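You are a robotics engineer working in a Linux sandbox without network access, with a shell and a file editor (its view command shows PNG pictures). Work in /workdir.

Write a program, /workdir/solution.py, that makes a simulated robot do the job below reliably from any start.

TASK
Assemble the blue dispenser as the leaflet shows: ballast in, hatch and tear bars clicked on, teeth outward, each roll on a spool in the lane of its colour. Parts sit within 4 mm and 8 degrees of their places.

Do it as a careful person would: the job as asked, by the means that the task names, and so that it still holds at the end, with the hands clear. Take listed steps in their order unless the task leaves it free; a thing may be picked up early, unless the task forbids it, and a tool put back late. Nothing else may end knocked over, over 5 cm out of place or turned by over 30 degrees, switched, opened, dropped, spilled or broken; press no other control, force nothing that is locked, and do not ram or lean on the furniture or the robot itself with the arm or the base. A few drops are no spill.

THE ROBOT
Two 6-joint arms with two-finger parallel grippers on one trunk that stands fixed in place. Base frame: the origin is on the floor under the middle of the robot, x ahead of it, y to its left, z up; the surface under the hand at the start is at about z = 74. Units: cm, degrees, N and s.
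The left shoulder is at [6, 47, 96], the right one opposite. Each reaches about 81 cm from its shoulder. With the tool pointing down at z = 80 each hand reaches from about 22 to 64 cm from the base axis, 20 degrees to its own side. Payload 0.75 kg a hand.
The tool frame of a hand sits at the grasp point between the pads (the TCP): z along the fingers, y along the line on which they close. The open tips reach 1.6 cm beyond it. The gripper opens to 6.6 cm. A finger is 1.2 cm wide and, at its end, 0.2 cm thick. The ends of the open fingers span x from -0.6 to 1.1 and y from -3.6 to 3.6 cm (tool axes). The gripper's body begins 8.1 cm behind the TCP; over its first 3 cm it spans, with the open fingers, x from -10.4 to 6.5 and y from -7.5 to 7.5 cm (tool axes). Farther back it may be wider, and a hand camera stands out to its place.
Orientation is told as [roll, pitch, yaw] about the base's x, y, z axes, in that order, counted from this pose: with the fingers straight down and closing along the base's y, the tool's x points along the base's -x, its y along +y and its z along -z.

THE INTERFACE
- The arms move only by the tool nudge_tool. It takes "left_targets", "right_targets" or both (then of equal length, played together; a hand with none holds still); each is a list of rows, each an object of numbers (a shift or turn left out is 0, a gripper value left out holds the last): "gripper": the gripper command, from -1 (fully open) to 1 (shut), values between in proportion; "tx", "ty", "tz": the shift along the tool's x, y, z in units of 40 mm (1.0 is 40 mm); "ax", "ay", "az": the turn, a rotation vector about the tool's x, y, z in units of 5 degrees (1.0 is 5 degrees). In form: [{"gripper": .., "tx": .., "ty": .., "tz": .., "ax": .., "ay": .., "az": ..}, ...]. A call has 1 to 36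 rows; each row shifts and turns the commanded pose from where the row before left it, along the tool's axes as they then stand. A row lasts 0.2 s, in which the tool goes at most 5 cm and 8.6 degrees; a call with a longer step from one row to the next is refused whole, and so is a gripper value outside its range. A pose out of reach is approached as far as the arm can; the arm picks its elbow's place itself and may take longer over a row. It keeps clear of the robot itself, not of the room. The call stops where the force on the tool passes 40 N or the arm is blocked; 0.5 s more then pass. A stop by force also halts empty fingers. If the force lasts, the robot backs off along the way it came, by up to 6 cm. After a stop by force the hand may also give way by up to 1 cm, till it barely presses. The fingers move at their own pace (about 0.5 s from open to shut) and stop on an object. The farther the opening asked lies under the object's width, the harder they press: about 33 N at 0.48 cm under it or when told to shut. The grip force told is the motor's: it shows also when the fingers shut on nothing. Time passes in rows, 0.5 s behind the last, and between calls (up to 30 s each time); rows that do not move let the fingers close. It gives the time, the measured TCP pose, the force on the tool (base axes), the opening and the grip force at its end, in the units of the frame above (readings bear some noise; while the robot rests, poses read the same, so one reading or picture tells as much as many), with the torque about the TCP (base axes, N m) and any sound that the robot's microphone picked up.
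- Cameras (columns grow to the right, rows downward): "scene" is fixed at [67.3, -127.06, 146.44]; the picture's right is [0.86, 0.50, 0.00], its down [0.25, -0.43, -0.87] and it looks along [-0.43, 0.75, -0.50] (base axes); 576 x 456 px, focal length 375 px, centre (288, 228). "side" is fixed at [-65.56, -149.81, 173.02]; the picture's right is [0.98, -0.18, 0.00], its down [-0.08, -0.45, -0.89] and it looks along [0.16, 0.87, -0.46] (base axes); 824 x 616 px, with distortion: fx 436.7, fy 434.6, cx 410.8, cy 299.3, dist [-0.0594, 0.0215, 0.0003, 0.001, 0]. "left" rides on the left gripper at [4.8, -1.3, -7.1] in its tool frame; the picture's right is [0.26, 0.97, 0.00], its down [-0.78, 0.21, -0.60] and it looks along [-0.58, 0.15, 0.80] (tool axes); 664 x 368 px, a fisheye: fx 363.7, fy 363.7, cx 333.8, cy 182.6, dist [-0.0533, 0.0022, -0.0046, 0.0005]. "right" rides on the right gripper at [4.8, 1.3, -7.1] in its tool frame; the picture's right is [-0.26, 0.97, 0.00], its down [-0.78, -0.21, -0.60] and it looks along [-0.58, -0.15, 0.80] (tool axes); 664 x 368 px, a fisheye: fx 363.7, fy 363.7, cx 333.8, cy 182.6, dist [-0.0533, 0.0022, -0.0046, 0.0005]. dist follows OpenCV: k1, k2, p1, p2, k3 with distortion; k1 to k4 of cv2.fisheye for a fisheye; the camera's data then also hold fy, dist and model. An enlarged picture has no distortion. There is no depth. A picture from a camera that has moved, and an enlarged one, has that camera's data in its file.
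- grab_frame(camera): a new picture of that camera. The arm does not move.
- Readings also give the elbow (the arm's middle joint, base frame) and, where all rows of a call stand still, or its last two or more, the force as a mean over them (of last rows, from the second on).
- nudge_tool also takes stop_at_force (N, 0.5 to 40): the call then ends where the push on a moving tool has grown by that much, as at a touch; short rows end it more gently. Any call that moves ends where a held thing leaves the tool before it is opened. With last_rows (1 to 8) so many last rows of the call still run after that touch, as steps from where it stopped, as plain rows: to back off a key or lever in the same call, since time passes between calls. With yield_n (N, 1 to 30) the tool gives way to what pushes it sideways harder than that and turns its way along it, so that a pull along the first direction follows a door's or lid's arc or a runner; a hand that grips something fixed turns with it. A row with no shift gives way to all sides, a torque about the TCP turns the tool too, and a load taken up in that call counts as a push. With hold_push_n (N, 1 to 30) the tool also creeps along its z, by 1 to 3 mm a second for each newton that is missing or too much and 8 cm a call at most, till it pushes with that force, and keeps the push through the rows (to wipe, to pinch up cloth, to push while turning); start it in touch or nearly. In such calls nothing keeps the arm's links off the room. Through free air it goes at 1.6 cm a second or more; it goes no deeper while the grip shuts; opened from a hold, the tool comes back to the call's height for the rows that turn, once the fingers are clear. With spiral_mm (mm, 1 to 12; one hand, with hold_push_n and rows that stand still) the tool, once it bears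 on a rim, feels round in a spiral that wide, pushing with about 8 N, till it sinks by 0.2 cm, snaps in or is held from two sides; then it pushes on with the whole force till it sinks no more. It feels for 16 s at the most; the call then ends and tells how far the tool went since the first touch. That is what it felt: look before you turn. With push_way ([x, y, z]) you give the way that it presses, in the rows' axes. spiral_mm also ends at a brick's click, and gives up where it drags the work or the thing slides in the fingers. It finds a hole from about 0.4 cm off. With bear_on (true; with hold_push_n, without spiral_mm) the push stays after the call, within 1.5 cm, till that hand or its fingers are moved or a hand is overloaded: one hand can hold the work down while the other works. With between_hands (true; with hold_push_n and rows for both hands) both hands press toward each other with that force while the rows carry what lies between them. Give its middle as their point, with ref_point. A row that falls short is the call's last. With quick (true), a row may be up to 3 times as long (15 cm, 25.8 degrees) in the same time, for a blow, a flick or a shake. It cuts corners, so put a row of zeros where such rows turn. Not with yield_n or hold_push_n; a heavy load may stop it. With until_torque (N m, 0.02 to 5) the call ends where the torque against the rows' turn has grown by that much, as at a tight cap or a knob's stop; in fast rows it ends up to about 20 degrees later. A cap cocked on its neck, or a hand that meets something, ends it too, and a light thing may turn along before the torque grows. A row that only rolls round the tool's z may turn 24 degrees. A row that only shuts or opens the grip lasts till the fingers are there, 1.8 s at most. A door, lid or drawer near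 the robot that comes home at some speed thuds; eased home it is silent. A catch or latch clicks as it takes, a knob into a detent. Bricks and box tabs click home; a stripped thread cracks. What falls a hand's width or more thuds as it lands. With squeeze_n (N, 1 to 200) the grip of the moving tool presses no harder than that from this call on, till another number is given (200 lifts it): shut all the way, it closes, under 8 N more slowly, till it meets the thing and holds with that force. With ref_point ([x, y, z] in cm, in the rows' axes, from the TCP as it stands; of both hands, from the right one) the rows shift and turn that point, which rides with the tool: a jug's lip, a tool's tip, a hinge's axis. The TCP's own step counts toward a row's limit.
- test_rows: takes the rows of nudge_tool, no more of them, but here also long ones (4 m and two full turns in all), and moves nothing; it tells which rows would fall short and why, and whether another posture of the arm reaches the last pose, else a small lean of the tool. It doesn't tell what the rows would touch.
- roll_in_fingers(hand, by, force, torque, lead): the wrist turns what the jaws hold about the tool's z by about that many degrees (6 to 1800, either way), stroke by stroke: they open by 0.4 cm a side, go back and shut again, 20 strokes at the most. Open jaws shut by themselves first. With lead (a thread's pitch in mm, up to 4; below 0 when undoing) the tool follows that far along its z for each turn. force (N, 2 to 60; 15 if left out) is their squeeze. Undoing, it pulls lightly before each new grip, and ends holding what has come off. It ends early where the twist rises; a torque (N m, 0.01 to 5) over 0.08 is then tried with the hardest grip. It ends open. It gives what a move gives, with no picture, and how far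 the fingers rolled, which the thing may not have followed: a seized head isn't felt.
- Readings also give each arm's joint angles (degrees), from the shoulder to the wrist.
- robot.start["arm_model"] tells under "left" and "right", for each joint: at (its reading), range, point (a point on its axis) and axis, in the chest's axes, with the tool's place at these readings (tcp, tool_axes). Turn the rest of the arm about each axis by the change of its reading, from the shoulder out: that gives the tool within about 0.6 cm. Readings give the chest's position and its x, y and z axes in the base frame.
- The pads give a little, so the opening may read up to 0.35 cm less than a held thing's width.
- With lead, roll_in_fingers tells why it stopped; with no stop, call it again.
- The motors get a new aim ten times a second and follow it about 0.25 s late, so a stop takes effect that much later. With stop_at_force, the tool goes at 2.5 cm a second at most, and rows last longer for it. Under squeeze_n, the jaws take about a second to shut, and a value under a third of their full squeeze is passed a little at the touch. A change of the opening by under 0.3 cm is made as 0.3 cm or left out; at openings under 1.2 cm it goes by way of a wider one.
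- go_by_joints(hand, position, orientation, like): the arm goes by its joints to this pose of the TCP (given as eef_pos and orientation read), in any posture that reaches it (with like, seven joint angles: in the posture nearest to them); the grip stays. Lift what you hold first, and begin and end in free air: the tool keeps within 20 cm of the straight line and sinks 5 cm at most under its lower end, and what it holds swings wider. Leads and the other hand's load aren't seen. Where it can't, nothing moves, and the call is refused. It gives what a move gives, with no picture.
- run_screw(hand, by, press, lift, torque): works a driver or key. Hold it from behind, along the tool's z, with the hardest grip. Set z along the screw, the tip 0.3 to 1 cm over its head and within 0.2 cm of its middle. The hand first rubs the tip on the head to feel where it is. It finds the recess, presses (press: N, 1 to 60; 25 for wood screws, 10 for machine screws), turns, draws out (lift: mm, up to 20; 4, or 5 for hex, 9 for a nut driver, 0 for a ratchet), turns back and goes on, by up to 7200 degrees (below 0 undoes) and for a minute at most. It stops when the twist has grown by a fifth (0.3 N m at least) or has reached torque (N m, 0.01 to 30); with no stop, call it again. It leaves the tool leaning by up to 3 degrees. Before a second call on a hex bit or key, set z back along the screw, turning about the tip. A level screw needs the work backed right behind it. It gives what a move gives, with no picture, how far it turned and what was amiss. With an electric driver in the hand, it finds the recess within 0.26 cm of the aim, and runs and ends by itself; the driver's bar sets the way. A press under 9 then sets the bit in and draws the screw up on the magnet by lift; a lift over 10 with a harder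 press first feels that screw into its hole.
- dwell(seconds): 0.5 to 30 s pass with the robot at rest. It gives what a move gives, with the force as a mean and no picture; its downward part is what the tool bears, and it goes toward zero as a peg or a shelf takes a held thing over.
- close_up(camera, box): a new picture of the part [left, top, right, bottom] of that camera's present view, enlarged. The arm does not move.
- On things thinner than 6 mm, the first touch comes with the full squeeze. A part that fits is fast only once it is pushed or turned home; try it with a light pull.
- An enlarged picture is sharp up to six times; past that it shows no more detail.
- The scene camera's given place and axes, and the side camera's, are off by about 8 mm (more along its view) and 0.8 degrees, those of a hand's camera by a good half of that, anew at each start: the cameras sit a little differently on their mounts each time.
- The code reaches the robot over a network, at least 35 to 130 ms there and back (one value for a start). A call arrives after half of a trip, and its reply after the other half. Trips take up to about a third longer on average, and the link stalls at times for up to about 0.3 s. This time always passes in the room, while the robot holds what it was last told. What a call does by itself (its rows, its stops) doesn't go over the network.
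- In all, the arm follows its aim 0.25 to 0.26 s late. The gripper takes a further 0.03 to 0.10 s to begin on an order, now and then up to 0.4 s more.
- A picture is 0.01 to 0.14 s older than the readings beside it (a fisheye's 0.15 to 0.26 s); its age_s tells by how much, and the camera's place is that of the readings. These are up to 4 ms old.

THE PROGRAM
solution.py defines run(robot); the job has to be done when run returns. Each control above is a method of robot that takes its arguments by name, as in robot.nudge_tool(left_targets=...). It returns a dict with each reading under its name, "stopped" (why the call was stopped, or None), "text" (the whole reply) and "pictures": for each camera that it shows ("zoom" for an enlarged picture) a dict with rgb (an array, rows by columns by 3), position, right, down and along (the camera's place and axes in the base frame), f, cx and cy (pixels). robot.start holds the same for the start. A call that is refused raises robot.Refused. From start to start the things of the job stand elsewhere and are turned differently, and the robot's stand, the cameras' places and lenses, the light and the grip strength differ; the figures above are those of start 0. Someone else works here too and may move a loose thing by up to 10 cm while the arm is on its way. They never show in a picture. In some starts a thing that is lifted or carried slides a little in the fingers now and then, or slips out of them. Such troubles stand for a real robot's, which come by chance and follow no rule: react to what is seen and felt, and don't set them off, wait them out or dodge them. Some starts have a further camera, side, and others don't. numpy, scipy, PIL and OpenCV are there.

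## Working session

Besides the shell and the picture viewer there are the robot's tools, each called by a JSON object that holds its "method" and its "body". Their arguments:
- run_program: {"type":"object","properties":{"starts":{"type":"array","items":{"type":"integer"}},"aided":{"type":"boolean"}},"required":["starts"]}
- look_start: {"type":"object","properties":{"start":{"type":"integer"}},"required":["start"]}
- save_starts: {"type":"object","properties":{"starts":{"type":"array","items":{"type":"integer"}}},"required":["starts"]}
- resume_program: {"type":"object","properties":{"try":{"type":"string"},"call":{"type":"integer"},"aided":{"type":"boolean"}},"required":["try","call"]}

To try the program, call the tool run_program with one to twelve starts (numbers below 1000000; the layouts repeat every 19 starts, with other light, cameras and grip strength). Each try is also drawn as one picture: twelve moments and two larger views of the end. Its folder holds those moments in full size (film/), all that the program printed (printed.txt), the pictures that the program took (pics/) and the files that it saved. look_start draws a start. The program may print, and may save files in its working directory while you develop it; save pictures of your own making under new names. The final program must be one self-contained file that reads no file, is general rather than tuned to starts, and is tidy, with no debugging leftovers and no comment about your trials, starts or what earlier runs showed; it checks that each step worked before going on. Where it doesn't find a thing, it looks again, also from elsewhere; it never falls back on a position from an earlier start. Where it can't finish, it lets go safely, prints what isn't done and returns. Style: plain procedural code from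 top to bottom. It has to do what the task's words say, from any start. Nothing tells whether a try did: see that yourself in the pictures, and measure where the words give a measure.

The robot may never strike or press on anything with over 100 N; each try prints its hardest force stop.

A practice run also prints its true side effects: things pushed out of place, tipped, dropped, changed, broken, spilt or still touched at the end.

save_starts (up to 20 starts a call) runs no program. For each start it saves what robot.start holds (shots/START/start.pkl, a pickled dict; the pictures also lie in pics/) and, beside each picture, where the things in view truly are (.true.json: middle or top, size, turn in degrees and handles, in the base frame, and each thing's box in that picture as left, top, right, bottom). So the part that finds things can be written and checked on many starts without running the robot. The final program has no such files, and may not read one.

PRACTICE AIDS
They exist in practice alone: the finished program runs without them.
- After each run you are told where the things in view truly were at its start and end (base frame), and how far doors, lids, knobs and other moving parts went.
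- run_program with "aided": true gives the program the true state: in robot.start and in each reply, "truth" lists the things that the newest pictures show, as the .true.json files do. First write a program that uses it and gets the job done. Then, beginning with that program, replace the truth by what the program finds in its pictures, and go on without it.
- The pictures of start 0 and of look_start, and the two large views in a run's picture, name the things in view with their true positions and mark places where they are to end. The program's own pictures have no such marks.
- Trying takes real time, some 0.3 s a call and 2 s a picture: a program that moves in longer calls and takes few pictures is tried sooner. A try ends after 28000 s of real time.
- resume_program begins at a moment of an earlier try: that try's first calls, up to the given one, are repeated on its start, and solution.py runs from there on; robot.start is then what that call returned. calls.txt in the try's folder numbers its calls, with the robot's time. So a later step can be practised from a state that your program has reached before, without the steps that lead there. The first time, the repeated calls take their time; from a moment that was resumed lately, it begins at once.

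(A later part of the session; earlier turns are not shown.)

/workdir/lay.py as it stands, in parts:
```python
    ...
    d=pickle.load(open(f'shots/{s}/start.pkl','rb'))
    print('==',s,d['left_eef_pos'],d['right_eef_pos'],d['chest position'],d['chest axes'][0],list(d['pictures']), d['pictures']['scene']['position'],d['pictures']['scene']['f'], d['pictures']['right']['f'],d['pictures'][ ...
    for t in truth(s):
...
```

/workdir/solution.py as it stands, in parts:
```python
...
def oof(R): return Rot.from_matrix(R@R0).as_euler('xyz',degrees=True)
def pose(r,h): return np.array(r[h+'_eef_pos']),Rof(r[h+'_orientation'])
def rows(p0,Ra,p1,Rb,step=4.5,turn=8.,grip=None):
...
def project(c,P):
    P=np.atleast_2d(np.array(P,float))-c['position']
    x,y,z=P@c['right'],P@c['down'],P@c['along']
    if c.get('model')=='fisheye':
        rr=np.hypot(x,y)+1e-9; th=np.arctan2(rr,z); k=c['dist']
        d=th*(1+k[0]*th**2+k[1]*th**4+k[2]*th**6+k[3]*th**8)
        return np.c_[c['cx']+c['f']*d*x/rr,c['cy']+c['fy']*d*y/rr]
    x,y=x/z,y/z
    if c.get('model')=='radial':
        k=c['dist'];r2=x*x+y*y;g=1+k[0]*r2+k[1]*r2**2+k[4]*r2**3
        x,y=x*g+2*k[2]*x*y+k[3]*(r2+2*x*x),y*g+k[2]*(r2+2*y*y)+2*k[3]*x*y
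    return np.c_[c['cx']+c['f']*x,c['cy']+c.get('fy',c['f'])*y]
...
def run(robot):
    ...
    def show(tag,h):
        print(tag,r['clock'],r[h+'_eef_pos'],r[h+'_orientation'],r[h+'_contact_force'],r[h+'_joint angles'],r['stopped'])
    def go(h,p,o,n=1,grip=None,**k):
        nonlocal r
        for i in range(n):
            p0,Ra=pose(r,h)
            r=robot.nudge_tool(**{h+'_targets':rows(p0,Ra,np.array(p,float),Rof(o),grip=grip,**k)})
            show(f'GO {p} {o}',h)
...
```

{"method": "run_program", "body": {"starts": [0]}}

```text
start 0: the program ran to its end; ended at 95 s after 109 calls; force stops 0; side effects: none; picture: runs/005_start0/film.png
truly, at the start (base frame, cm): blue dispenser body middle [48.7, 1.8, 78.6], turned -71.0 degrees; axle spool middle [38.3, 17.6, 76.7], turned 97.0 degrees; cream stay tape roll middle [70.6, -33.5, 75.5], turned 12.0 degrees; axle spool middle [50.8, 33.2, 76.2], turned -39.0 degrees; purple stay tape roll middle [65.6, 34.3, 75.5], turned -18.0 degrees; axle spool middle [58.1, 19.9, 76.7], turned 97.0 degrees; red stay tape roll middle [30.3, 27.9, 75.5], turned 93.0 degrees; iron ballast weight middle [56.1, -29.0, 75.0], turned 65.0 degrees; steel tear bar middle [37.4, -25.6, 74.5], turned 122.0 degrees; steel tear bar middle [41.0, -14.9, 74.5], turned 68.0 degrees; steel tear bar middle [55.4, -17.6, 74.5], turned 159.0 degrees; black ballast hatch middle [65.8, -18.3, 74.9], turned 50.0 degrees; spool board middle [48.2, 18.8, 74.6], turned -83.0 degrees
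truly, at the end (base frame, cm): blue dispenser body middle [48.7, 1.8, 78.6], turned -71.0 degrees; axle spool middle [38.3, 17.6, 76.7], turned 97.0 degrees; cream stay tape roll middle [70.6, -33.5, 75.5], turned 12.0 degrees; axle spool middle [50.8, 33.2, 76.2], turned -39.0 degrees; purple stay tape roll middle [65.6, 34.3, 75.5], turned -18.0 degrees; axle spool middle [58.1, 19.9, 76.7], turned 97.0 degrees; red stay tape roll middle [30.3, 27.9, 75.5], turned 93.0 degrees; iron ballast weight middle [56.1, -29.0, 75.0], turned 65.0 degrees; steel tear bar middle [37.4, -25.6, 74.5], turned 122.0 degrees; steel tear bar middle [41.0, -14.9, 74.5], turned 68.0 degrees; steel tear bar middle [55.4, -17.6, 74.5], turned 159.0 degrees; black ballast hatch middle [65.8, -18.3, 74.9], turned 50.0 degrees; spool board middle [48.2, 18.8, 74.6], turned -83.0 degrees; long partition middle [50.4, -60.9, 76.8], turned -82.0 degrees; long partition middle [54.9, -60.2, 76.8], turned -82.0 degrees; short partition middle [59.3, -59.6, 76.8], turned -82.0 degrees
4 68.5 [39.92, -24.71, 86.37] [1.0, 2.4, 0.1] [0.1, 0.8, 2.4] [32.3, 19.6, 0.0, 102.5, 2.4, 59.4, 30.8] None
ay-1 1deg 0.35 69.3 [40.12, -24.85, 86.15] [0.7, 1.3, 0.1] [8.0, 3.5, 1.8] [32.4, 19.6, 0.0, 103.0, 1.5, 58.2, 31.4] None
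ay-1 1deg 0.35 70.2 [40.05, -24.9, 85.81] [0.4, 0.7, 0.0] [9.3, 6.0, -0.2] [32.6, 19.6, 0.0, 103.7, 0.9, 57.1, 32.1] None
az1 1deg 0.33 71.0 [40.01, -24.85, 85.81] [0.4, 0.7, -1.0] [6.7, 3.4, -0.6] [32.7, 19.6, 0.0, 103.7, 0.8, 57.1, 33.2] None
az1 1deg 0.32 71.8 [40.02, -24.85, 85.81] [0.3, 0.7, -2.1] [7.1, 3.1, -0.5] [32.7, 19.6, 0.0, 103.7, 0.8, 57.1, 34.3] None
az1 1deg 0.32 72.6 [40.02, -24.85, 85.81] [0.3, 0.7, -3.1] [7.3, 4.2, -0.5] [32.7, 19.6, 0.0, 103.7, 0.8, 57.1, 35.3] None
az-1 1deg 0.33 73.4 [39.98, -24.88, 85.76] [0.3, 0.8, -2.5] [9.7, 5.4, -0.9] [32.7, 19.6, 0.0, 103.8, 0.8, 57.1, 34.7] None
az-1 1deg 0.44 74.2 [39.92, -24.92, 85.61] [0.3, 0.7, -1.3] [11.0, 6.4, -1.2] [32.7, 19.6, 0.0, 104.1, 0.8, 56.7, 33.6] None
az-1 1deg 0.41 75.2 [39.89, -24.94, 85.61] [0.2, 0.8, -0.6] [6.1, 3.3, -1.8] [32.7, 19.6, 0.0, 104.1, 0.8, 56.8, 32.9] None
GO [50, -10, 90] [0, -15, 30] 76.8 [49.73, -10.17, 91.01] [0.1, -15.7, 30.3] [-13.6, -12.8, -1.6] [41.1, 36.2, 0.0, 66.1, -3.2, 62.3, 11.8] None
still 0.33 77.7 [49.79, -10.09, 91.05] [0.1, -15.7, 30.4] [-16.1, -13.7, -2.5] [41.1, 36.4, 0.0, 65.7, -3.2, 62.4, 11.7] None
still 0.34 78.5 [49.79, -10.09, 91.05] [0.1, -15.7, 30.4] [-16.1, -14.3, -3.1] [41.1, 36.4, 0.0, 65.7, -3.2, 62.4, 11.7] None
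still 0.43 79.3 [49.79, -10.09, 91.05] [0.1, -15.7, 30.4] [-14.8, -13.8, -3.4] [41.1, 36.4, 0.0, 65.7, -3.2, 62.4, 11.7] None
still 0.33 80.1 [49.79, -10.09, 91.05] [0.1, -15.7, 30.4] [-15.5, -14.2, -3.0] [41.1, 36.4, 0.0, 65.7, -3.2, 62.4, 11.7] None
GO [40, -25, 86] [0, 0, 0] 82.7 [40.05, -24.74, 84.87] [-0.6, 0.8, 0.7] [12.3, 9.4, -3.0] [33.2, 21.1, 0.0, 103.5, -0.1, 56.5, 32.5] None
still 0.35 83.5 [39.95, -24.76, 84.85] [-0.6, 0.9, 0.6] [12.4, 8.5, -2.9] [33.2, 21.0, 0.0, 103.7, 0.0, 56.4, 32.5] None
still 0.43 84.3 [39.95, -24.76, 84.85] [-0.6, 0.9, 0.6] [12.6, 9.4, -2.0] [33.2, 21.0, 0.0, 103.7, 0.0, 56.4, 32.5] None
still 0.34 85.2 [39.95, -24.76, 84.85] [-0.6, 0.9, 0.6] [12.7, 9.6, -3.3] [33.2, 21.0, 0.0, 103.7, 0.0, 56.4, 32.5] None
still 0.32 86.0 [39.95, -24.76, 84.85] [-0.6, 0.9, 0.6] [13.1, 9.0, -3.3] [33.2, 21.0, 0.0, 103.7, 0.0, 56.4, 32.5] None
-0.5 87.0 5.0 0.0
0 88.0 3.3 0.0
0.5 89.0 1.7 0.0
0.8 90.0 0.6 0.1
0.9 91.3 0.38 0.1
1 92.7 0.0 26.4
0.7 93.5 1.0 0.1
-1 94.7 6.6 0.2
```

```bash
cd /workdir; cat runs/005_start0/printed.txt
```

```text
GO [40, -25, 86] [0, 0, 0] 1.8 [39.89, -24.69, 85.29] [0.0, 1.1, 0.0] [12.1, 8.5, -2.9] [33.0, 20.4, 0.0, 103.6, 0.8, 56.9, 32.6] None
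still 0.34 2.6 [39.87, -24.8, 85.2] [0.1, 1.1, -0.1] [12.3, 10.2, -2.9] [32.9, 20.4, 0.0, 103.9, 0.8, 56.7, 32.5] None
still 0.36 3.5 [39.87, -24.8, 85.2] [0.1, 1.1, -0.1] [13.0, 9.3, -3.1] [32.9, 20.4, 0.0, 103.9, 0.8, 56.7, 32.5] None
still 0.34 4.3 [39.87, -24.8, 85.2] [0.1, 1.1, -0.1] [11.8, 9.6, -2.7] [32.9, 20.3, 0.0, 103.9, 0.8, 56.7, 32.5] None
tx1 1mm 0.35 5.1 [39.77, -24.86, 85.26] [0.1, 1.1, -0.1] [13.2, 9.1, -3.1] [32.9, 20.1, 0.0, 104.2, 0.8, 56.6, 32.5] None
tx1 1mm 0.45 5.9 [39.72, -24.89, 85.24] [0.1, 1.1, -0.1] [12.4, 9.5, -2.7] [32.9, 20.0, 0.0, 104.4, 0.8, 56.5, 32.5] None
tx1 1mm 0.37 6.7 [39.6, -24.97, 85.26] [0.1, 1.1, -0.1] [13.7, 8.5, -1.4] [32.9, 19.8, 0.0, 104.7, 0.8, 56.4, 32.5] None
tx1 1mm 0.35 7.5 [39.61, -24.97, 85.32] [0.2, 1.0, -0.1] [13.3, 7.2, -3.2] [32.9, 19.7, 0.0, 104.7, 0.8, 56.4, 32.5] None
tx1 1mm 0.35 8.3 [39.46, -25.03, 85.36] [0.1, 1.1, -0.1] [12.5, 7.5, -3.1] [32.9, 19.5, 0.0, 105.0, 0.8, 56.4, 32.5] None
tx1 1mm 0.35 9.2 [39.38, -24.98, 85.36] [0.1, 1.1, -0.1] [13.7, 7.8, -1.9] [33.1, 19.4, 0.0, 105.1, 0.8, 56.4, 32.7] None
tx1 1mm 0.34 10.0 [39.27, -25.03, 85.34] [0.1, 1.1, -0.1] [13.1, 7.9, -2.7] [33.1, 19.2, 0.0, 105.4, 0.8, 56.2, 32.7] None
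tx1 1mm 0.35 10.8 [39.12, -25.02, 85.34] [0.1, 1.1, -0.1] [12.8, 8.0, -3.1] [33.2, 19.0, 0.0, 105.7, 0.8, 56.1, 32.8] None
tx-1 1mm 0.46 11.6 [39.11, -25.02, 85.34] [0.1, 1.1, -0.1] [10.4, 6.5, -3.3] [33.2, 19.0, 0.0, 105.7, 0.8, 56.1, 32.8] None
tx-1 1mm 0.36 12.4 [39.12, -25.02, 85.34] [0.1, 1.1, -0.1] [6.6, 3.5, -3.8] [33.2, 19.0, 0.0, 105.7, 0.8, 56.1, 32.8] None
tx-1 1mm 0.35 13.2 [39.12, -25.02, 85.34] [0.1, 1.1, -0.1] [2.2, 1.3, -4.6] [33.2, 19.0, 0.0, 105.7, 0.8, 56.1, 32.8] None
tx-1 1mm 0.34 14.0 [39.12, -25.02, 85.34] [0.1, 1.1, -0.1] [-3.3, -1.7, -5.6] [33.2, 19.0, 0.0, 105.7, 0.8, 56.1, 32.8] None
tx-1 1mm 0.34 14.8 [39.22, -25.0, 85.39] [0.1, 1.0, -0.1] [-5.8, -2.2, -5.3] [33.2, 19.0, 0.0, 105.6, 0.8, 56.1, 32.7] None
tx-1 1mm 0.34 15.7 [39.37, -25.0, 85.49] [0.3, 0.8, -0.1] [-6.4, -2.9, -4.9] [33.1, 19.0, 0.0, 105.4, 0.8, 56.1, 32.6] None
tx-1 1mm 0.34 16.5 [39.45, -24.99, 85.53] [0.3, 0.7, -0.1] [-5.7, -3.3, -4.6] [33.0, 19.0, 0.0, 105.3, 0.8, 56.1, 32.6] None
tx-1 1mm 0.46 17.3 [39.59, -24.95, 85.65] [0.4, 0.6, -0.1] [-7.5, -4.2, -3.3] [32.9, 19.0, 0.0, 105.0, 0.8, 56.3, 32.5] None
ty1 1mm 0.34 18.1 [39.6, -24.95, 85.66] [0.4, 0.6, -0.1] [-7.4, -5.2, -4.5] [32.9, 19.0, 0.0, 105.0, 0.8, 56.4, 32.5] None
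ty1 1mm 0.35 18.9 [39.71, -24.89, 85.82] [0.5, 0.5, -0.1] [-7.3, -4.8, -2.8] [32.9, 19.0, 0.0, 104.7, 0.8, 56.5, 32.5] None
ty1 1mm 0.35 19.7 [39.76, -24.86, 85.87] [0.5, 0.4, -0.1] [-6.8, -5.9, -2.5] [32.9, 19.0, 0.0, 104.5, 0.8, 56.6, 32.5] None
ty1 1mm 0.35 20.5 [39.78, -24.74, 85.89] [0.6, 0.3, -0.1] [-8.0, -6.8, -2.6] [33.0, 19.0, 0.0, 104.4, 0.8, 56.6, 32.6] None
ty1 1mm 1.77 21.4 [39.74, -24.7, 85.9] [0.6, 0.3, -0.1] [-7.6, -5.0, -2.8] [33.2, 19.0, 0.0, 104.4, 0.8, 56.6, 32.8] None
ty1 1mm 0.31 22.2 [39.8, -24.53, 85.99] [0.7, 0.2, -0.1] [-9.0, -7.3, -1.8] [33.3, 19.0, 0.0, 104.2, 0.8, 56.6, 32.9] None
ty1 1mm 0.46 23.0 [39.75, -24.44, 86.03] [0.7, 0.2, -0.1] [-8.5, -6.9, -2.1] [33.4, 19.1, 0.0, 104.1, 0.8, 56.7, 33.0] None
ty1 1mm 0.33 23.8 [39.82, -24.29, 86.11] [0.8, 0.0, -0.1] [-10.6, -7.2, -2.1] [33.5, 19.1, 0.0, 103.9, 0.8, 56.7, 33.1] None
ty-1 1mm 0.32 24.6 [39.82, -24.28, 86.11] [0.8, 0.0, -0.1] [-7.4, -6.0, -1.9] [33.6, 19.1, 0.0, 103.9, 0.8, 56.7, 33.1] None
ty-1 1mm 0.33 25.4 [39.82, -24.28, 86.11] [0.8, 0.0, -0.1] [-3.3, -1.6, 0.2] [33.6, 19.0, 0.0, 103.9, 0.8, 56.7, 33.1] None
ty-1 1mm 0.32 26.3 [39.83, -24.3, 86.11] [0.8, 0.0, 0.0] [-4.2, -1.8, -1.0] [33.5, 19.0, 0.0, 103.9, 0.8, 56.7, 33.1] None
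ty-1 1mm 0.33 27.1 [39.83, -24.31, 86.11] [0.8, 0.0, 0.0] [0.6, 1.4, 0.6] [33.5, 19.0, 0.0, 103.9, 0.8, 56.7, 33.1] None
ty-1 1mm 0.33 27.9 [39.91, -24.41, 86.15] [0.8, 0.0, 0.0] [0.8, 0.8, -0.2] [33.4, 19.0, 0.0, 103.9, 0.8, 56.7, 32.9] None
ty-1 1mm 0.43 28.7 [39.98, -24.51, 86.13] [0.8, 0.0, -0.1] [4.7, 4.5, 1.5] [33.2, 19.0, 0.0, 103.9, 0.8, 56.7, 32.7] None
ty-1 1mm 0.34 29.5 [40.04, -24.61, 86.13] [0.8, 0.0, -0.1] [5.8, 5.0, 1.4] [33.0, 19.0, 0.0, 103.9, 0.8, 56.7, 32.6] None
ty-1 1mm 0.33 30.3 [39.96, -24.66, 86.07] [0.7, 0.1, -0.1] [6.2, 4.5, 1.2] [33.0, 19.0, 0.0, 104.0, 0.8, 56.7, 32.6] None
tz1 1mm 0.33 31.1 [39.97, -24.68, 86.03] [0.8, 0.1, -0.1] [6.2, 5.7, 1.9] [33.0, 19.0, 0.0, 104.1, 0.8, 56.5, 32.5] None
tz1 1mm 0.33 32.0 [39.98, -24.7, 86.02] [0.8, 0.0, -0.1] [7.3, 5.3, 1.7] [32.9, 19.0, 0.0, 104.1, 0.8, 56.5, 32.5] None
tz1 1mm 0.32 32.8 [40.03, -24.71, 85.99] [0.8, -0.1, -0.1] [5.9, 4.5, 2.9] [32.9, 19.0, 0.0, 104.2, 0.8, 56.3, 32.5] None
tz1 1mm 0.34 33.6 [40.08, -24.68, 85.99] [0.9, -0.2, -0.1] [4.9, 3.5, 4.0] [32.9, 19.0, 0.0, 104.2, 0.8, 56.1, 32.5] None
tz1 1mm 0.43 34.4 [40.05, -24.69, 85.93] [1.0, -0.3, -0.1] [4.4, 2.9, 3.8] [32.9, 19.0, 0.0, 104.3, 0.8, 55.9, 32.5] None
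tz1 1mm 0.34 35.2 [40.05, -24.69, 85.9] [1.0, -0.3, -0.1] [4.0, 4.3, 4.3] [32.9, 19.0, 0.0, 104.4, 0.8, 55.8, 32.5] None
tz1 1mm 0.34 36.0 [40.09, -24.66, 85.88] [1.1, -0.5, -0.1] [4.9, 2.9, 5.3] [32.9, 19.0, 0.0, 104.5, 0.8, 55.5, 32.5] None
tz1 1mm 0.34 36.8 [40.1, -24.66, 85.88] [1.1, -0.5, -0.1] [1.7, 2.6, 4.3] [32.9, 19.0, 0.0, 104.5, 0.8, 55.5, 32.5] None
tz-1 1mm 0.35 37.6 [40.1, -24.66, 85.88] [1.1, -0.5, -0.1] [2.4, 2.2, 4.4] [32.9, 19.0, 0.0, 104.5, 0.8, 55.5, 32.5] None
tz-1 1mm 0.35 38.5 [40.11, -24.67, 85.88] [1.1, -0.5, -0.1] [1.2, 1.9, 2.9] [32.9, 19.0, 0.0, 104.5, 0.8, 55.5, 32.4] None
tz-1 1mm 0.32 39.3 [40.11, -24.67, 85.88] [1.1, -0.5, -0.1] [1.2, 1.7, 2.1] [32.9, 19.0, 0.0, 104.5, 0.8, 55.5, 32.4] None
tz-1 1mm 0.44 40.1 [40.1, -24.68, 85.88] [1.1, -0.5, -0.1] [-0.2, 0.4, 1.3] [32.9, 19.0, 0.0, 104.5, 0.8, 55.5, 32.4] None
tz-1 1mm 0.34 40.9 [40.05, -24.71, 85.87] [1.0, -0.3, 0.0] [0.0, 0.7, -0.4] [32.9, 19.0, 0.0, 104.5, 0.8, 55.7, 32.4] None
tz-1 1mm 0.33 41.7 [39.96, -24.76, 85.87] [0.8, -0.1, 0.0] [-0.5, 0.7, -1.5] [32.9, 19.0, 0.0, 104.5, 0.8, 56.0, 32.4] None
tz-1 1mm 0.35 42.5 [39.94, -24.78, 85.87] [0.8, 0.0, 0.0] [-0.6, 0.2, -1.9] [32.9, 19.0, 0.0, 104.5, 0.8, 56.1, 32.4] None
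tz-1 1mm 0.33 43.3 [39.86, -24.82, 85.88] [0.7, 0.2, 0.0] [0.0, 0.4, -1.4] [32.9, 19.0, 0.0, 104.5, 0.8, 56.3, 32.4] None
still 0.31 44.1 [39.85, -24.83, 85.88] [0.6, 0.2, 0.0] [0.7, -0.9, -2.2] [32.9, 19.0, 0.0, 104.5, 0.8, 56.4, 32.4] None
still 0.31 45.0 [39.85, -24.83, 85.88] [0.6, 0.2, 0.0] [-0.1, 0.7, -2.0] [32.9, 19.0, 0.0, 104.5, 0.8, 56.4, 32.4] None
still 0.42 45.8 [39.85, -24.83, 85.88] [0.6, 0.2, 0.0] [0.8, 0.5, -1.6] [32.9, 19.0, 0.0, 104.5, 0.8, 56.4, 32.4] None
tx1 4mm 0.34 46.6 [39.63, -24.94, 85.69] [0.4, 0.6, -0.1] [10.8, 6.5, -2.2] [32.9, 19.0, 0.0, 104.9, 0.8, 56.3, 32.5] None
tx1 4mm 0.35 47.4 [39.17, -24.98, 85.41] [0.1, 1.1, -0.1] [12.9, 6.9, -2.6] [33.2, 19.0, 0.0, 105.5, 0.8, 56.3, 32.8] None
tx1 4mm 0.35 48.2 [38.76, -24.96, 85.42] [0.1, 1.0, -0.1] [13.1, 6.9, -2.2] [33.6, 18.5, 0.0, 106.4, 0.8, 55.9, 33.1] None
tx-1 4mm 0.33 49.0 [38.75, -24.95, 85.42] [0.1, 1.0, -0.1] [0.4, 1.9, -3.7] [33.6, 18.5, 0.0, 106.4, 0.8, 55.9, 33.1] None
tx-1 4mm 0.34 49.8 [39.18, -24.87, 85.7] [0.4, 0.6, -0.1] [-7.7, -4.1, -3.5] [33.3, 18.5, 0.0, 105.7, 0.8, 56.0, 32.9] None
tx-1 4mm 0.32 50.6 [39.65, -24.82, 86.06] [0.7, 0.1, -0.1] [-9.3, -4.9, -2.9] [33.1, 18.5, 0.0, 104.9, 0.8, 56.3, 32.6] None
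ty1 4mm 0.46 51.5 [39.82, -24.74, 86.23] [0.8, 0.0, -0.1] [-10.5, -7.1, -0.3] [33.0, 18.5, 0.0, 104.5, 0.8, 56.5, 32.6] None
ty1 4mm 0.37 52.3 [39.9, -24.31, 86.42] [1.0, -0.2, -0.1] [-11.8, -8.2, -1.6] [33.5, 18.7, 0.0, 103.9, 0.8, 56.8, 33.1] None
ty1 4mm 0.36 53.1 [39.91, -23.88, 86.43] [1.0, -0.3, -0.1] [-11.7, -8.6, -0.6] [33.9, 19.1, 0.0, 103.2, 0.8, 57.0, 33.5] None
ty-1 4mm 0.35 53.9 [39.96, -23.91, 86.38] [1.0, -0.2, 0.0] [-3.9, -0.3, 1.5] [33.9, 19.1, 0.0, 103.2, 0.8, 57.0, 33.4] None
ty-1 4mm 0.36 54.7 [40.07, -24.21, 86.35] [0.9, -0.2, 0.0] [5.7, 4.6, 2.7] [33.4, 19.1, 0.0, 103.3, 0.8, 57.0, 33.0] None
ty-1 4mm 0.36 55.5 [39.95, -24.67, 86.04] [0.7, 0.2, -0.1] [7.7, 6.6, 1.8] [33.0, 19.1, 0.0, 104.0, 0.8, 56.8, 32.6] None
tz1 4mm 0.36 56.4 [40.04, -24.68, 85.95] [0.8, -0.1, -0.1] [6.0, 4.4, 3.1] [32.9, 19.1, 0.0, 104.1, 0.8, 56.3, 32.5] None
tz1 4mm 0.46 57.2 [40.16, -24.61, 85.89] [1.1, -0.5, -0.1] [4.3, 2.9, 5.0] [32.9, 19.1, 0.0, 104.3, 0.8, 55.5, 32.5] None
tz1 4mm 0.35 58.0 [40.16, -24.62, 85.65] [1.2, -0.7, -0.1] [2.0, 1.6, 4.8] [32.9, 19.2, 0.0, 104.7, 0.8, 54.9, 32.5] None
tz-1 4mm 0.36 58.8 [40.13, -24.64, 85.64] [1.2, -0.6, -0.1] [0.2, 2.4, 0.6] [32.9, 19.2, 0.0, 104.7, 0.8, 55.0, 32.5] None
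tz-1 4mm 0.35 59.6 [39.94, -24.77, 85.64] [0.8, 0.0, -0.1] [-0.7, -1.2, -1.4] [32.9, 19.2, 0.0, 104.7, 0.8, 55.7, 32.4] None
tz-1 4mm 0.36 60.4 [39.72, -24.88, 85.65] [0.5, 0.5, 0.0] [-0.7, 0.3, -3.6] [32.9, 19.2, 0.0, 104.7, 0.8, 56.3, 32.4] None
ax1 1deg 0.36 61.2 [39.78, -25.06, 85.86] [-0.3, 0.6, -0.1] [-6.8, -5.6, -2.4] [32.9, 19.2, 0.0, 104.2, 0.2, 57.3, 33.0] None
ax1 1deg 0.36 62.0 [39.84, -25.08, 86.04] [-1.1, 0.4, -0.2] [-8.6, -5.8, -2.1] [33.2, 19.3, 0.0, 103.8, -0.7, 58.0, 33.8] None
ax1 1deg 0.47 62.9 [39.81, -25.02, 86.14] [-2.1, 0.1, -0.2] [-10.2, -7.9, -1.7] [33.9, 19.3, 0.0, 103.5, -2.0, 58.5, 35.1] None
ax-1 1deg 0.37 63.7 [39.86, -24.84, 86.21] [-1.6, 0.0, -0.1] [-0.4, 0.1, 2.2] [33.9, 19.3, 0.0, 103.4, -1.5, 58.3, 34.7] None
ax-1 1deg 0.36 64.5 [39.95, -24.67, 86.22] [-0.6, 0.1, 0.0] [4.9, 4.2, 1.6] [33.6, 19.2, 0.0, 103.4, -0.5, 57.8, 33.7] None
ax-1 1deg 0.36 65.3 [39.94, -24.71, 86.01] [0.3, 0.3, 0.1] [6.6, 5.5, 1.4] [33.1, 19.2, 0.0, 103.8, 0.5, 57.1, 32.7] None
ay1 1deg 0.35 66.1 [39.82, -24.84, 86.03] [0.8, 1.2, 0.2] [-3.7, -1.6, -1.4] [32.6, 19.2, 0.0, 103.8, 1.5, 57.6, 31.5] None
ay1 1deg 0.35 66.9 [39.65, -24.86, 86.12] [0.8, 1.9, 0.3] [-11.0, -6.1, -1.9] [32.5, 19.2, 0.0, 103.6, 2.0, 58.4, 31.1] None
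ay1 1deg 0.35 67.7 [39.78, -24.83, 86.37] [0.7, 2.8, 0.3] [-12.3, -6.8, -0.5] [32.3, 19.6, 0.0, 102.5, 2.4, 59.9, 30.7] None
ay-1 1deg 0.44 68.5 [39.92, -24.71, 86.37] [1.0, 2.4, 0.1] [0.1, 0.8, 2.4] [32.3, 19.6, 0.0, 102.5, 2.4, 59.4, 30.8] None
ay-1 1deg 0.35 69.3 [40.12, -24.85, 86.15] [0.7, 1.3, 0.1] [8.0, 3.5, 1.8] [32.4, 19.6, 0.0, 103.0, 1.5, 58.2, 31.4] None
ay-1 1deg 0.35 70.2 [40.05, -24.9, 85.81] [0.4, 0.7, 0.0] [9.3, 6.0, -0.2] [32.6, 19.6, 0.0, 103.7, 0.9, 57.1, 32.1] None
az1 1deg 0.33 71.0 [40.01, -24.85, 85.81] [0.4, 0.7, -1.0] [6.7, 3.4, -0.6] [32.7, 19.6, 0.0, 103.7, 0.8, 57.1, 33.2] None
az1 1deg 0.32 71.8 [40.02, -24.85, 85.81] [0.3, 0.7, -2.1] [7.1, 3.1, -0.5] [32.7, 19.6, 0.0, 103.7, 0.8, 57.1, 34.3] None
az1 1deg 0.32 72.6 [40.02, -24.85, 85.81] [0.3, 0.7, -3.1] [7.3, 4.2, -0.5] [32.7, 19.6, 0.0, 103.7, 0.8, 57.1, 35.3] None
az-1 1deg 0.33 73.4 [39.98, -24.88, 85.76] [0.3, 0.8, -2.5] [9.7, 5.4, -0.9] [32.7, 19.6, 0.0, 103.8, 0.8, 57.1, 34.7] None
az-1 1deg 0.44 74.2 [39.92, -24.92, 85.61] [0.3, 0.7, -1.3] [11.0, 6.4, -1.2] [32.7, 19.6, 0.0, 104.1, 0.8, 56.7, 33.6] None
az-1 1deg 0.41 75.2 [39.89, -24.94, 85.61] [0.2, 0.8, -0.6] [6.1, 3.3, -1.8] [32.7, 19.6, 0.0, 104.1, 0.8, 56.8, 32.9] None
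GO [50, -10, 90] [0, -15, 30] 76.8 [49.73, -10.17, 91.01] [0.1, -15.7, 30.3] [-13.6, -12.8, -1.6] [41.1, 36.2, 0.0, 66.1, -3.2, 62.3, 11.8] None
still 0.33 77.7 [49.79, -10.09, 91.05] [0.1, -15.7, 30.4] [-16.1, -13.7, -2.5] [41.1, 36.4, 0.0, 65.7, -3.2, 62.4, 11.7] None
still 0.34 78.5 [49.79, -10.09, 91.05] [0.1, -15.7, 30.4] [-16.1, -14.3, -3.1] [41.1, 36.4, 0.0, 65.7, -3.2, 62.4, 11.7] None
still 0.43 79.3 [49.79, -10.09, 91.05] [0.1, -15.7, 30.4] [-14.8, -13.8, -3.4] [41.1, 36.4, 0.0, 65.7, -3.2, 62.4, 11.7] None
still 0.33 80.1 [49.79, -10.09, 91.05] [0.1, -15.7, 30.4] [-15.5, -14.2, -3.0] [41.1, 36.4, 0.0, 65.7, -3.2, 62.4, 11.7] None
GO [40, -25, 86] [0, 0, 0] 82.7 [40.05, -24.74, 84.87] [-0.6, 0.8, 0.7] [12.3, 9.4, -3.0] [33.2, 21.1, 0.0, 103.5, -0.1, 56.5, 32.5] None
still 0.35 83.5 [39.95, -24.76, 84.85] [-0.6, 0.9, 0.6] [12.4, 8.5, -2.9] [33.2, 21.0, 0.0, 103.7, 0.0, 56.4, 32.5] None
still 0.43 84.3 [39.95, -24.76, 84.85] [-0.6, 0.9, 0.6] [12.6, 9.4, -2.0] [33.2, 21.0, 0.0, 103.7, 0.0, 56.4, 32.5] None
still 0.34 85.2 [39.95, -24.76, 84.85] [-0.6, 0.9, 0.6] [12.7, 9.6, -3.3] [33.2, 21.0, 0.0, 103.7, 0.0, 56.4, 32.5] None
still 0.32 86.0 [39.95, -24.76, 84.85] [-0.6, 0.9, 0.6] [13.1, 9.0, -3.3] [33.2, 21.0, 0.0, 103.7, 0.0, 56.4, 32.5] None
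-0.5 87.0 5.0 0.0
0 88.0 3.3 0.0
0.5 89.0 1.7 0.0
0.8 90.0 0.6 0.1
0.9 91.3 0.38 0.1
1 92.7 0.0 26.4
0.7 93.5 1.0 0.1
-1 94.7 6.6 0.2
```

```bash
cd /workdir; cat > lib1.py <<'E'
import numpy as np, cv2, pickle, time
from scipy.spatial.transform import Rotation as Rot
np.set_printoptions(precision=2,suppress=True,linewidth=200)
R0=np.diag([-1.,1.,-1.])
def Rof(o): return Rot.from_euler('xyz',o,degrees=True).as_matrix()@R0
def oof(R): return Rot.from_matrix(R@R0).as_euler('xyz',degrees=True)
def mkT(p=(0,0,0),R=np.eye(3)):
    T=np.eye(4);T[:3,:3]=R;T[:3,3]=p;return T
def rot(ax,d): 
    v=np.zeros(3);v['xyz'.index(ax)]=np.radians(d);return Rot.from_rotvec(v).as_matrix()
def poseT(r,h): return mkT(r[h+'_eef_pos'],Rof(r[h+'_orientation']))
SH={'left':np.array([6,47,96.]),'right':np.array([6,-47,96.])}
SG={'left':np.array([-1,1,1,-1,1,-1.]),'right':np.ones(6)}
LO=np.array([-175,-104,2,-175,-105,-175.]);HI=np.array([175,70,178,175,126,175.])
def joints(r,h): return np.delete(np.array(r[h+'_joint angles']),2)*SG[h]
def fk(h,q,jac=False):
    R=np.eye(3);p=SH[h].copy();A=[];P=[]
    for ax,a,off in zip('zyyzyz',q,([0,0,0],[5.955,0,30],[0,0,30],[0,0,0],[0,0,19.97],[0,0,0])):
        A.append(R[:,'xyz'.index(ax)]);P.append(p.copy());R=R@rot(ax,a);p=p+R@off
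    T=mkT(p,R)
    if jac: return T,np.array([np.r_[np.cross(a,p-o),a] for a,o in zip(A,P)]).T
    return T
def ik(h,T,near=None):
    w=T[:3,3]-19.97*T[:3,2]-SH[h]
    q1=np.degrees(np.arctan2(w[1],w[0]));rr=np.hypot(w[0],w[1]);d=np.hypot(rr,w[2])
    a=np.hypot(5.955,30);off=np.degrees(np.arctan2(5.955,30))
    c=(d*d-a*a-900)/(2*a*30)
    if abs(c)>1: return None
    e=np.degrees(np.arccos(c))
    q2=np.degrees(np.arctan2(rr,w[2])-np.arctan2(30*np.sin(np.radians(e)),a+30*np.cos(np.radians(e))))-off
    q3=e+off
    M=(rot('z',q1)@rot('y',q2+q3)).T@T[:3,:3]
    q5=np.degrees(np.arccos(np.clip(M[2,2],-1,1)));q4=np.degrees(np.arctan2(M[1,2],M[0,2]));q6=np.degrees(np.arctan2(M[2,1],-M[2,0]))
    return np.array([q1,q2,q3,q4,q5,q6])
def project(c,P):
    P=np.atleast_2d(np.array(P,float))-c['position']
    x,y,z=P@c['right'],P@c['down'],P@c['along']
    if c.get('model')=='fisheye':
        rr=np.hypot(x,y)+1e-9; th=np.arctan2(rr,z); k=c['dist']
        d=th*(1+k[0]*th**2+k[1]*th**4+k[2]*th**6+k[3]*th**8)
        return np.c_[c['cx']+c['f']*d*x/rr,c['cy']+c['fy']*d*y/rr]
    x,y=x/z,y/z
    if c.get('model')=='radial':
        k=c['dist'];r2=x*x+y*y;g=1+k[0]*r2+k[1]*r2**2+k[4]*r2**3
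        x,y=x*g+2*k[2]*x*y+k[3]*(r2+2*x*x),y*g+k[2]*(r2+2*y*y)+2*k[3]*x*y
    return np.c_[c['cx']+c['f']*x,c['cy']+c.get('fy',c['f'])*y]
def camT(c): return mkT(c['position'],np.array([c['right'],c['down'],c['along']]).T)
S={}
LOG=[]
def init(robot):
    S['robot']=robot;S['r']=robot.start
    S['cmd']={h:poseT(robot.start,h) for h in SH}
    S['mount']={h:np.linalg.inv(poseT(robot.start,h))@camT(robot.start['pictures'][h]) for h in SH}
def savelog(): pickle.dump(LOG,open('log.pkl','wb'))
def play(h,Ts,grip=None,**kw):
    rows=[];T=S['cmd'][h]
    for Tn in Ts:
        D=np.linalg.inv(T)@Tn;t=D[:3,3]/4;a=Rot.from_matrix(D[:3,:3]).as_rotvec(degrees=True)/5
        row=dict(zip(('tx','ty','tz','ax','ay','az'),map(float,np.r_[t,a])))
        if grip is not None: row['gripper']=float(1-grip/3.3)
        rows.append(row);T=Tn
    r=S['robot'].nudge_tool(**{h+'_targets':rows},**kw)
    S['cmd'][h]=T;S['r']=r
    LOG.append(dict(kind='move',h=h,cmd=T,Ts=Ts,kw=kw,r={k:v for k,v in r.items() if k!='pictures'}))
    return r
def line(A,B,step=4.5,turn=8):
    rv=Rot.from_matrix(A[:3,:3].T@B[:3,:3]).as_rotvec()
    n=max(1,int(np.ceil(max(np.linalg.norm(A[:3,3]-B[:3,3])/step,np.degrees(np.linalg.norm(rv))/turn))))
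    return [mkT(A[:3,3]+(B[:3,3]-A[:3,3])*i/n,A[:3,:3]@Rot.from_rotvec(rv*i/n).as_matrix()) for i in range(1,n+1)]
def jline(h,A,B,step=4.0,turn=7.):
    qa,qb=ik(h,A),ik(h,B)
    for n in range(1,200):
        Ts=[fk(h,qa+(qb-qa)*i/n) for i in range(n+1)]
        if all(np.linalg.norm(a[:3,3]-b[:3,3])<step and np.degrees(Rot.from_matrix(a[:3,:3].T@b[:3,:3]).magnitude())<turn for a,b in zip(Ts,Ts[1:])): return Ts[1:]
def reach(h,T,m=2):
    q=ik(h,T)
    return q is not None and np.all(q>LO+m) and np.all(q<HI-m) and q[2]>20
def go(h,T,grip=None,joint=True,**kw):
    if not reach(h,T): print('UNREACHABLE',h,T[:3,3],oof(T[:3,:3]),ik(h,T)); return None
    Ts=jline(h,S['cmd'][h],T) if joint else line(S['cmd'][h],T)
    for i in range(0,len(Ts),35): r=play(h,Ts[i:i+35]+[Ts[i:i+35][-1]],grip,**kw)
    return r
def handcam(h):
    T=poseT(S['r'],h)@S['mount'][h];c=dict(S['robot'].start['pictures'][h])
    c.update(position=T[:3,3],right=T[:3,0],down=T[:3,1],along=T[:3,2]);return c
def zoom(h,P,half,tag=''):
    c=handcam(h) if h in SH else S['robot'].start['pictures'][h]
    u,v=project(c,P)[0];H,W=c['rgb'].shape[:2]
    u=np.clip(u,half,W-half);v=np.clip(v,half,H-half)
    box=[int(u-half),int(v-half),int(u+half),int(v+half)]
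    z=S['robot'].close_up(camera=h,box=box)
    LOG.append(dict(kind='pic',h=h,tag=tag,cam=z['pictures']['zoom'],box=box,cmd=dict(S['cmd']),r={k:v for k,v in S['r'].items() if k!='pictures'},truth=z.get('truth')))
    return z
def grab(h,tag=''):
    z=S['robot'].grab_frame(camera=h)
    LOG.append(dict(kind='pic',h=h,tag=tag,cam=z['pictures'][h],box=None,cmd=dict(S['cmd']),r={k:v for k,v in S['r'].items() if k!='pictures'},truth=z.get('truth')))
    return z
def lookpose(h,P,dist,o,uv=(0,-0.1)):
    R=Rof(o);Rc=R@S['mount'][h][:3,:3];d=Rc@np.array([uv[0],uv[1],1]);d/=np.linalg.norm(d)
    return mkT(np.array(P)-dist*d-R@S['mount'][h][:3,3],R)
E
python3 - <<'E'
exec(open('/workdir/lib1.py').read())
for s in (0,1,5,9):
  d=pickle.load(open(f'/workdir/shots/{s}/start.pkl','rb'))
  for h in SH:
    T=poseT(d,h);print(ik(h,T),joints(d,h),fk(h,joints(d,h))[:3,3]-T[:3,3])
    m=np.linalg.inv(T)@camT(d['pictures'][h]); print(np.round(m[:3].T,4).tolist())
E
cat lib1.py > solution.py; cat >> solution.py <<'E'
def run(robot):
    init(robot)
    B=[t for t in robot.start['truth'] if 'body' in t['name']][0] if isinstance(robot.start['truth'],list) else None
    if B is None: print(robot.start['truth']); B=[t for t in robot.start['truth']['things'] if 'body' in t['name']][0]
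    print(B)
    P=np.array(B['centre'])
    rng=np.random.default_rng(0)
    for h,o in (('right','left'),('left','right')):
        sg=1 if h=='right' else -1
        go(o,mkT([30,35*sg,100],Rof([0,0,0])))
        n=0
        for yaw in (-50,0,45,90,135,170):
          for tilt in (0,25):
            R=rot('z',yaw*sg)@rot('y',tilt)
            for dist in (30,27,33):
                T=lookpose(h,P,dist,oof(R@R0))
                if reach(h,T) and T[2,3]>90: break
            else: continue
            r=go(h,T); print(h,yaw,tilt,T[:3,3],r['stopped'],ik(h,T)-joints(r,h))
            zoom(h,P,170,f'{yaw} {tilt}')
        go(h,mkT([35,-25*sg,95],Rof([0,0,0])))
    savelog()
E
```

```text
[-30.51  -0.29  83.63  -0.05  97.33 -30.42] [-30.5  -0.3  83.7  -0.1  97.4 -30.4] [-0.04  0.01 -0.03]
[[0.2556, 0.9668, -0.0006], [-0.7765, 0.2049, -0.5959], [-0.5759, 0.1527, 0.8031], [4.7832, -1.2906, -7.1972]]
[ 56.16  38.31  42.36  -0.09 100.36  56.14] [ 56.2  38.3  42.4   0.  100.4  56.1] [-0.07  0.02 -0.02]
[[-0.2571, 0.9664, -0.0008], [-0.7761, -0.207, -0.5957], [-0.5758, -0.1525, 0.8032], [4.772, 1.2785, -7.1096]]
[-43.98  21.08  77.31   0.02  82.47 -43.88] [-44.   21.   77.4  -0.   82.5 -43.9] [-0.05  0.02  0.01]
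[[0.257, 0.9664, -0.001], [-0.7747, 0.2054, -0.5979], [-0.5777, 0.1544, 0.8016], [4.8136, -1.2825, -7.2438]]
[52.76 21.34 76.84  0.1  82.52 52.64] [52.8 21.4 76.7  0.1 82.6 52.6] [-0.01  0.05  0.02]
[[-0.2554, 0.9668, -0.0013], [-0.775, -0.2055, -0.5976], [-0.578, -0.1516, 0.8017], [4.7295, 1.3064, -7.0807]]
[-56.81  41.95  37.48   0.02 101.52 -56.8 ] [-56.8  41.9  37.6  -0.  101.4 -56.8] [ 0.01 -0.   -0.02]
[[0.2572, 0.9664, 0.0016], [-0.775, 0.2073, -0.5971], [-0.5773, 0.1522, 0.8023], [4.8029, -1.2495, -7.2065]]
[39.79  4.18 86.11  0.14 90.51 39.79] [39.8  4.2 86.   0.1 90.6 39.7] [ 0.01 -0.    0.04]
[[-0.2546, 0.967, 0.0009], [-0.7755, -0.2036, -0.5975], [-0.5777, -0.1529, 0.8019], [4.737, 1.3105, -7.102]]
[-39.13   1.71  84.79   0.06  94.06 -39.13] [-39.1   1.7  84.8  -0.   94.1 -39.1] [-0.01  0.01  0.  ]
[[0.2567, 0.9665, -0.0004], [-0.7756, 0.2058, -0.5966], [-0.5766, 0.1534, 0.8025], [4.8204, -1.2597, -7.2155]]
[53.17 23.66 59.86  0.04 97.27 53.07] [53.2 23.6 60.   0.1 97.2 53. ] [-0.05  0.01 -0.03]
[[-0.2558, 0.9667, -0.0005], [-0.7756, -0.2055, -0.597], [-0.5772, -0.1524, 0.8022], [4.7793, 1.2745, -7.0523]]
```

{"method": "run_program", "body": {"starts": [18], "aided": true}}

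```text
start 18: the program ran to its end; ended at 38 s after 22 calls; force stops 0; side effects: none; picture: runs/006_start18/film.png
truly, at the start (base frame, cm): blue dispenser body middle [41.9, 2.3, 78.6], turned -99.0 degrees; axle spool middle [36.4, 20.0, 76.7], turned 87.0 degrees; cream stay tape roll middle [54.5, -30.5, 75.5], turned -63.0 degrees; axle spool middle [46.4, 19.5, 76.7], turned 87.0 degrees; purple stay tape roll middle [62.3, 33.4, 75.5], turned -39.0 degrees; axle spool middle [56.4, 19.0, 76.7], turned 87.0 degrees; red stay tape roll middle [34.2, 33.2, 75.5], turned -58.0 degrees; iron ballast weight middle [26.4, -22.9, 75.0], turned -70.0 degrees; steel tear bar middle [29.7, -11.9, 74.5], turned 96.0 degrees; steel tear bar middle [33.8, -38.1, 74.5], turned 82.0 degrees; steel tear bar middle [35.4, -26.8, 74.5], turned 106.0 degrees; black ballast hatch middle [56.4, -15.9, 74.9], turned -148.0 degrees; spool board middle [46.4, 19.5, 74.6], turned -93.0 degrees
truly, at the end (base frame, cm): blue dispenser body middle [41.9, 2.3, 78.6], turned -99.0 degrees; axle spool middle [36.4, 20.0, 76.7], turned 87.0 degrees; cream stay tape roll middle [54.5, -30.5, 75.5], turned -63.0 degrees; axle spool middle [46.4, 19.5, 76.7], turned 87.0 degrees; purple stay tape roll middle [62.3, 33.4, 75.5], turned -39.0 degrees; axle spool middle [56.4, 19.0, 76.7], turned 87.0 degrees; red stay tape roll middle [34.2, 33.2, 75.5], turned -58.0 degrees; iron ballast weight middle [26.4, -22.9, 75.0], turned -70.0 degrees; steel tear bar middle [29.7, -11.9, 74.5], turned 96.0 degrees; steel tear bar middle [33.8, -38.1, 74.5], turned 82.0 degrees; steel tear bar middle [35.4, -26.8, 74.5], turned 106.0 degrees; black ballast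 hatch middle [56.4, -15.9, 74.9], turned -148.0 degrees; spool board middle [46.4, 19.5, 74.6], turned -93.0 degrees; long partition middle [34.9, -59.7, 76.8], turned -91.0 degrees; long partition middle [39.4, -59.8, 76.8], turned -91.0 degrees; short partition middle [43.9, -59.8, 76.8], turned -91.0 degrees
{'name': 'blue dispenser body', 'centre': [41.9, 2.3, 78.6], 'size': [17.8, 21.5, 9.3], 'yaw': -99.0, 'tilt': 0, 'foot_top_z': [74.0, 83.3]}
right 45 0 [32.87 -3.05 97.24] None [ 0.16  0.49 -0.09  0.1   0.   -0.14]
right 90 0 [39.3  -7.87 97.24] None [-0.19 -0.26  0.41  0.   -0.15 -0.29]
right 170 25 [42.76 -0.5  99.79] None [ 0.03 -0.31  1.09  0.07 -0.72  0.12]
left 0 0 [31.8  -0.45 97.14] None [-0.26  1.26 -1.19  0.1   0.14 -0.46]
left 45 0 [32.82  7.5  97.14] None [ 0.17 -1.65  0.63 -0.1  -0.78  0.47]
left 90 0 [39.15 12.4  97.14] None [ 0.27 -1.28 -0.07 -0.1  -0.15  0.57]
left 135 0 [47.1  11.38 97.14] None [-0.01  0.85 -0.74  0.3   0.09 -0.11]
left 135 25 [40.89  5.18 99.67] None [-0.02 -0.23  0.81 -0.11 -0.49 -0.52]
left 170 25 [42.72  5.24 99.67] None [ 0.11 -2.05  0.99 -0.15 -0.5   0.02]
```

```bash
cd /workdir; ls runs/006_start18; python3 mont.py 6 'pics/*zoom.png' -c 3 -s 500 -g 0.8
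```

```text
calls.txt
film
film.png
log.pkl
pics
printed.txt
solution.py
```

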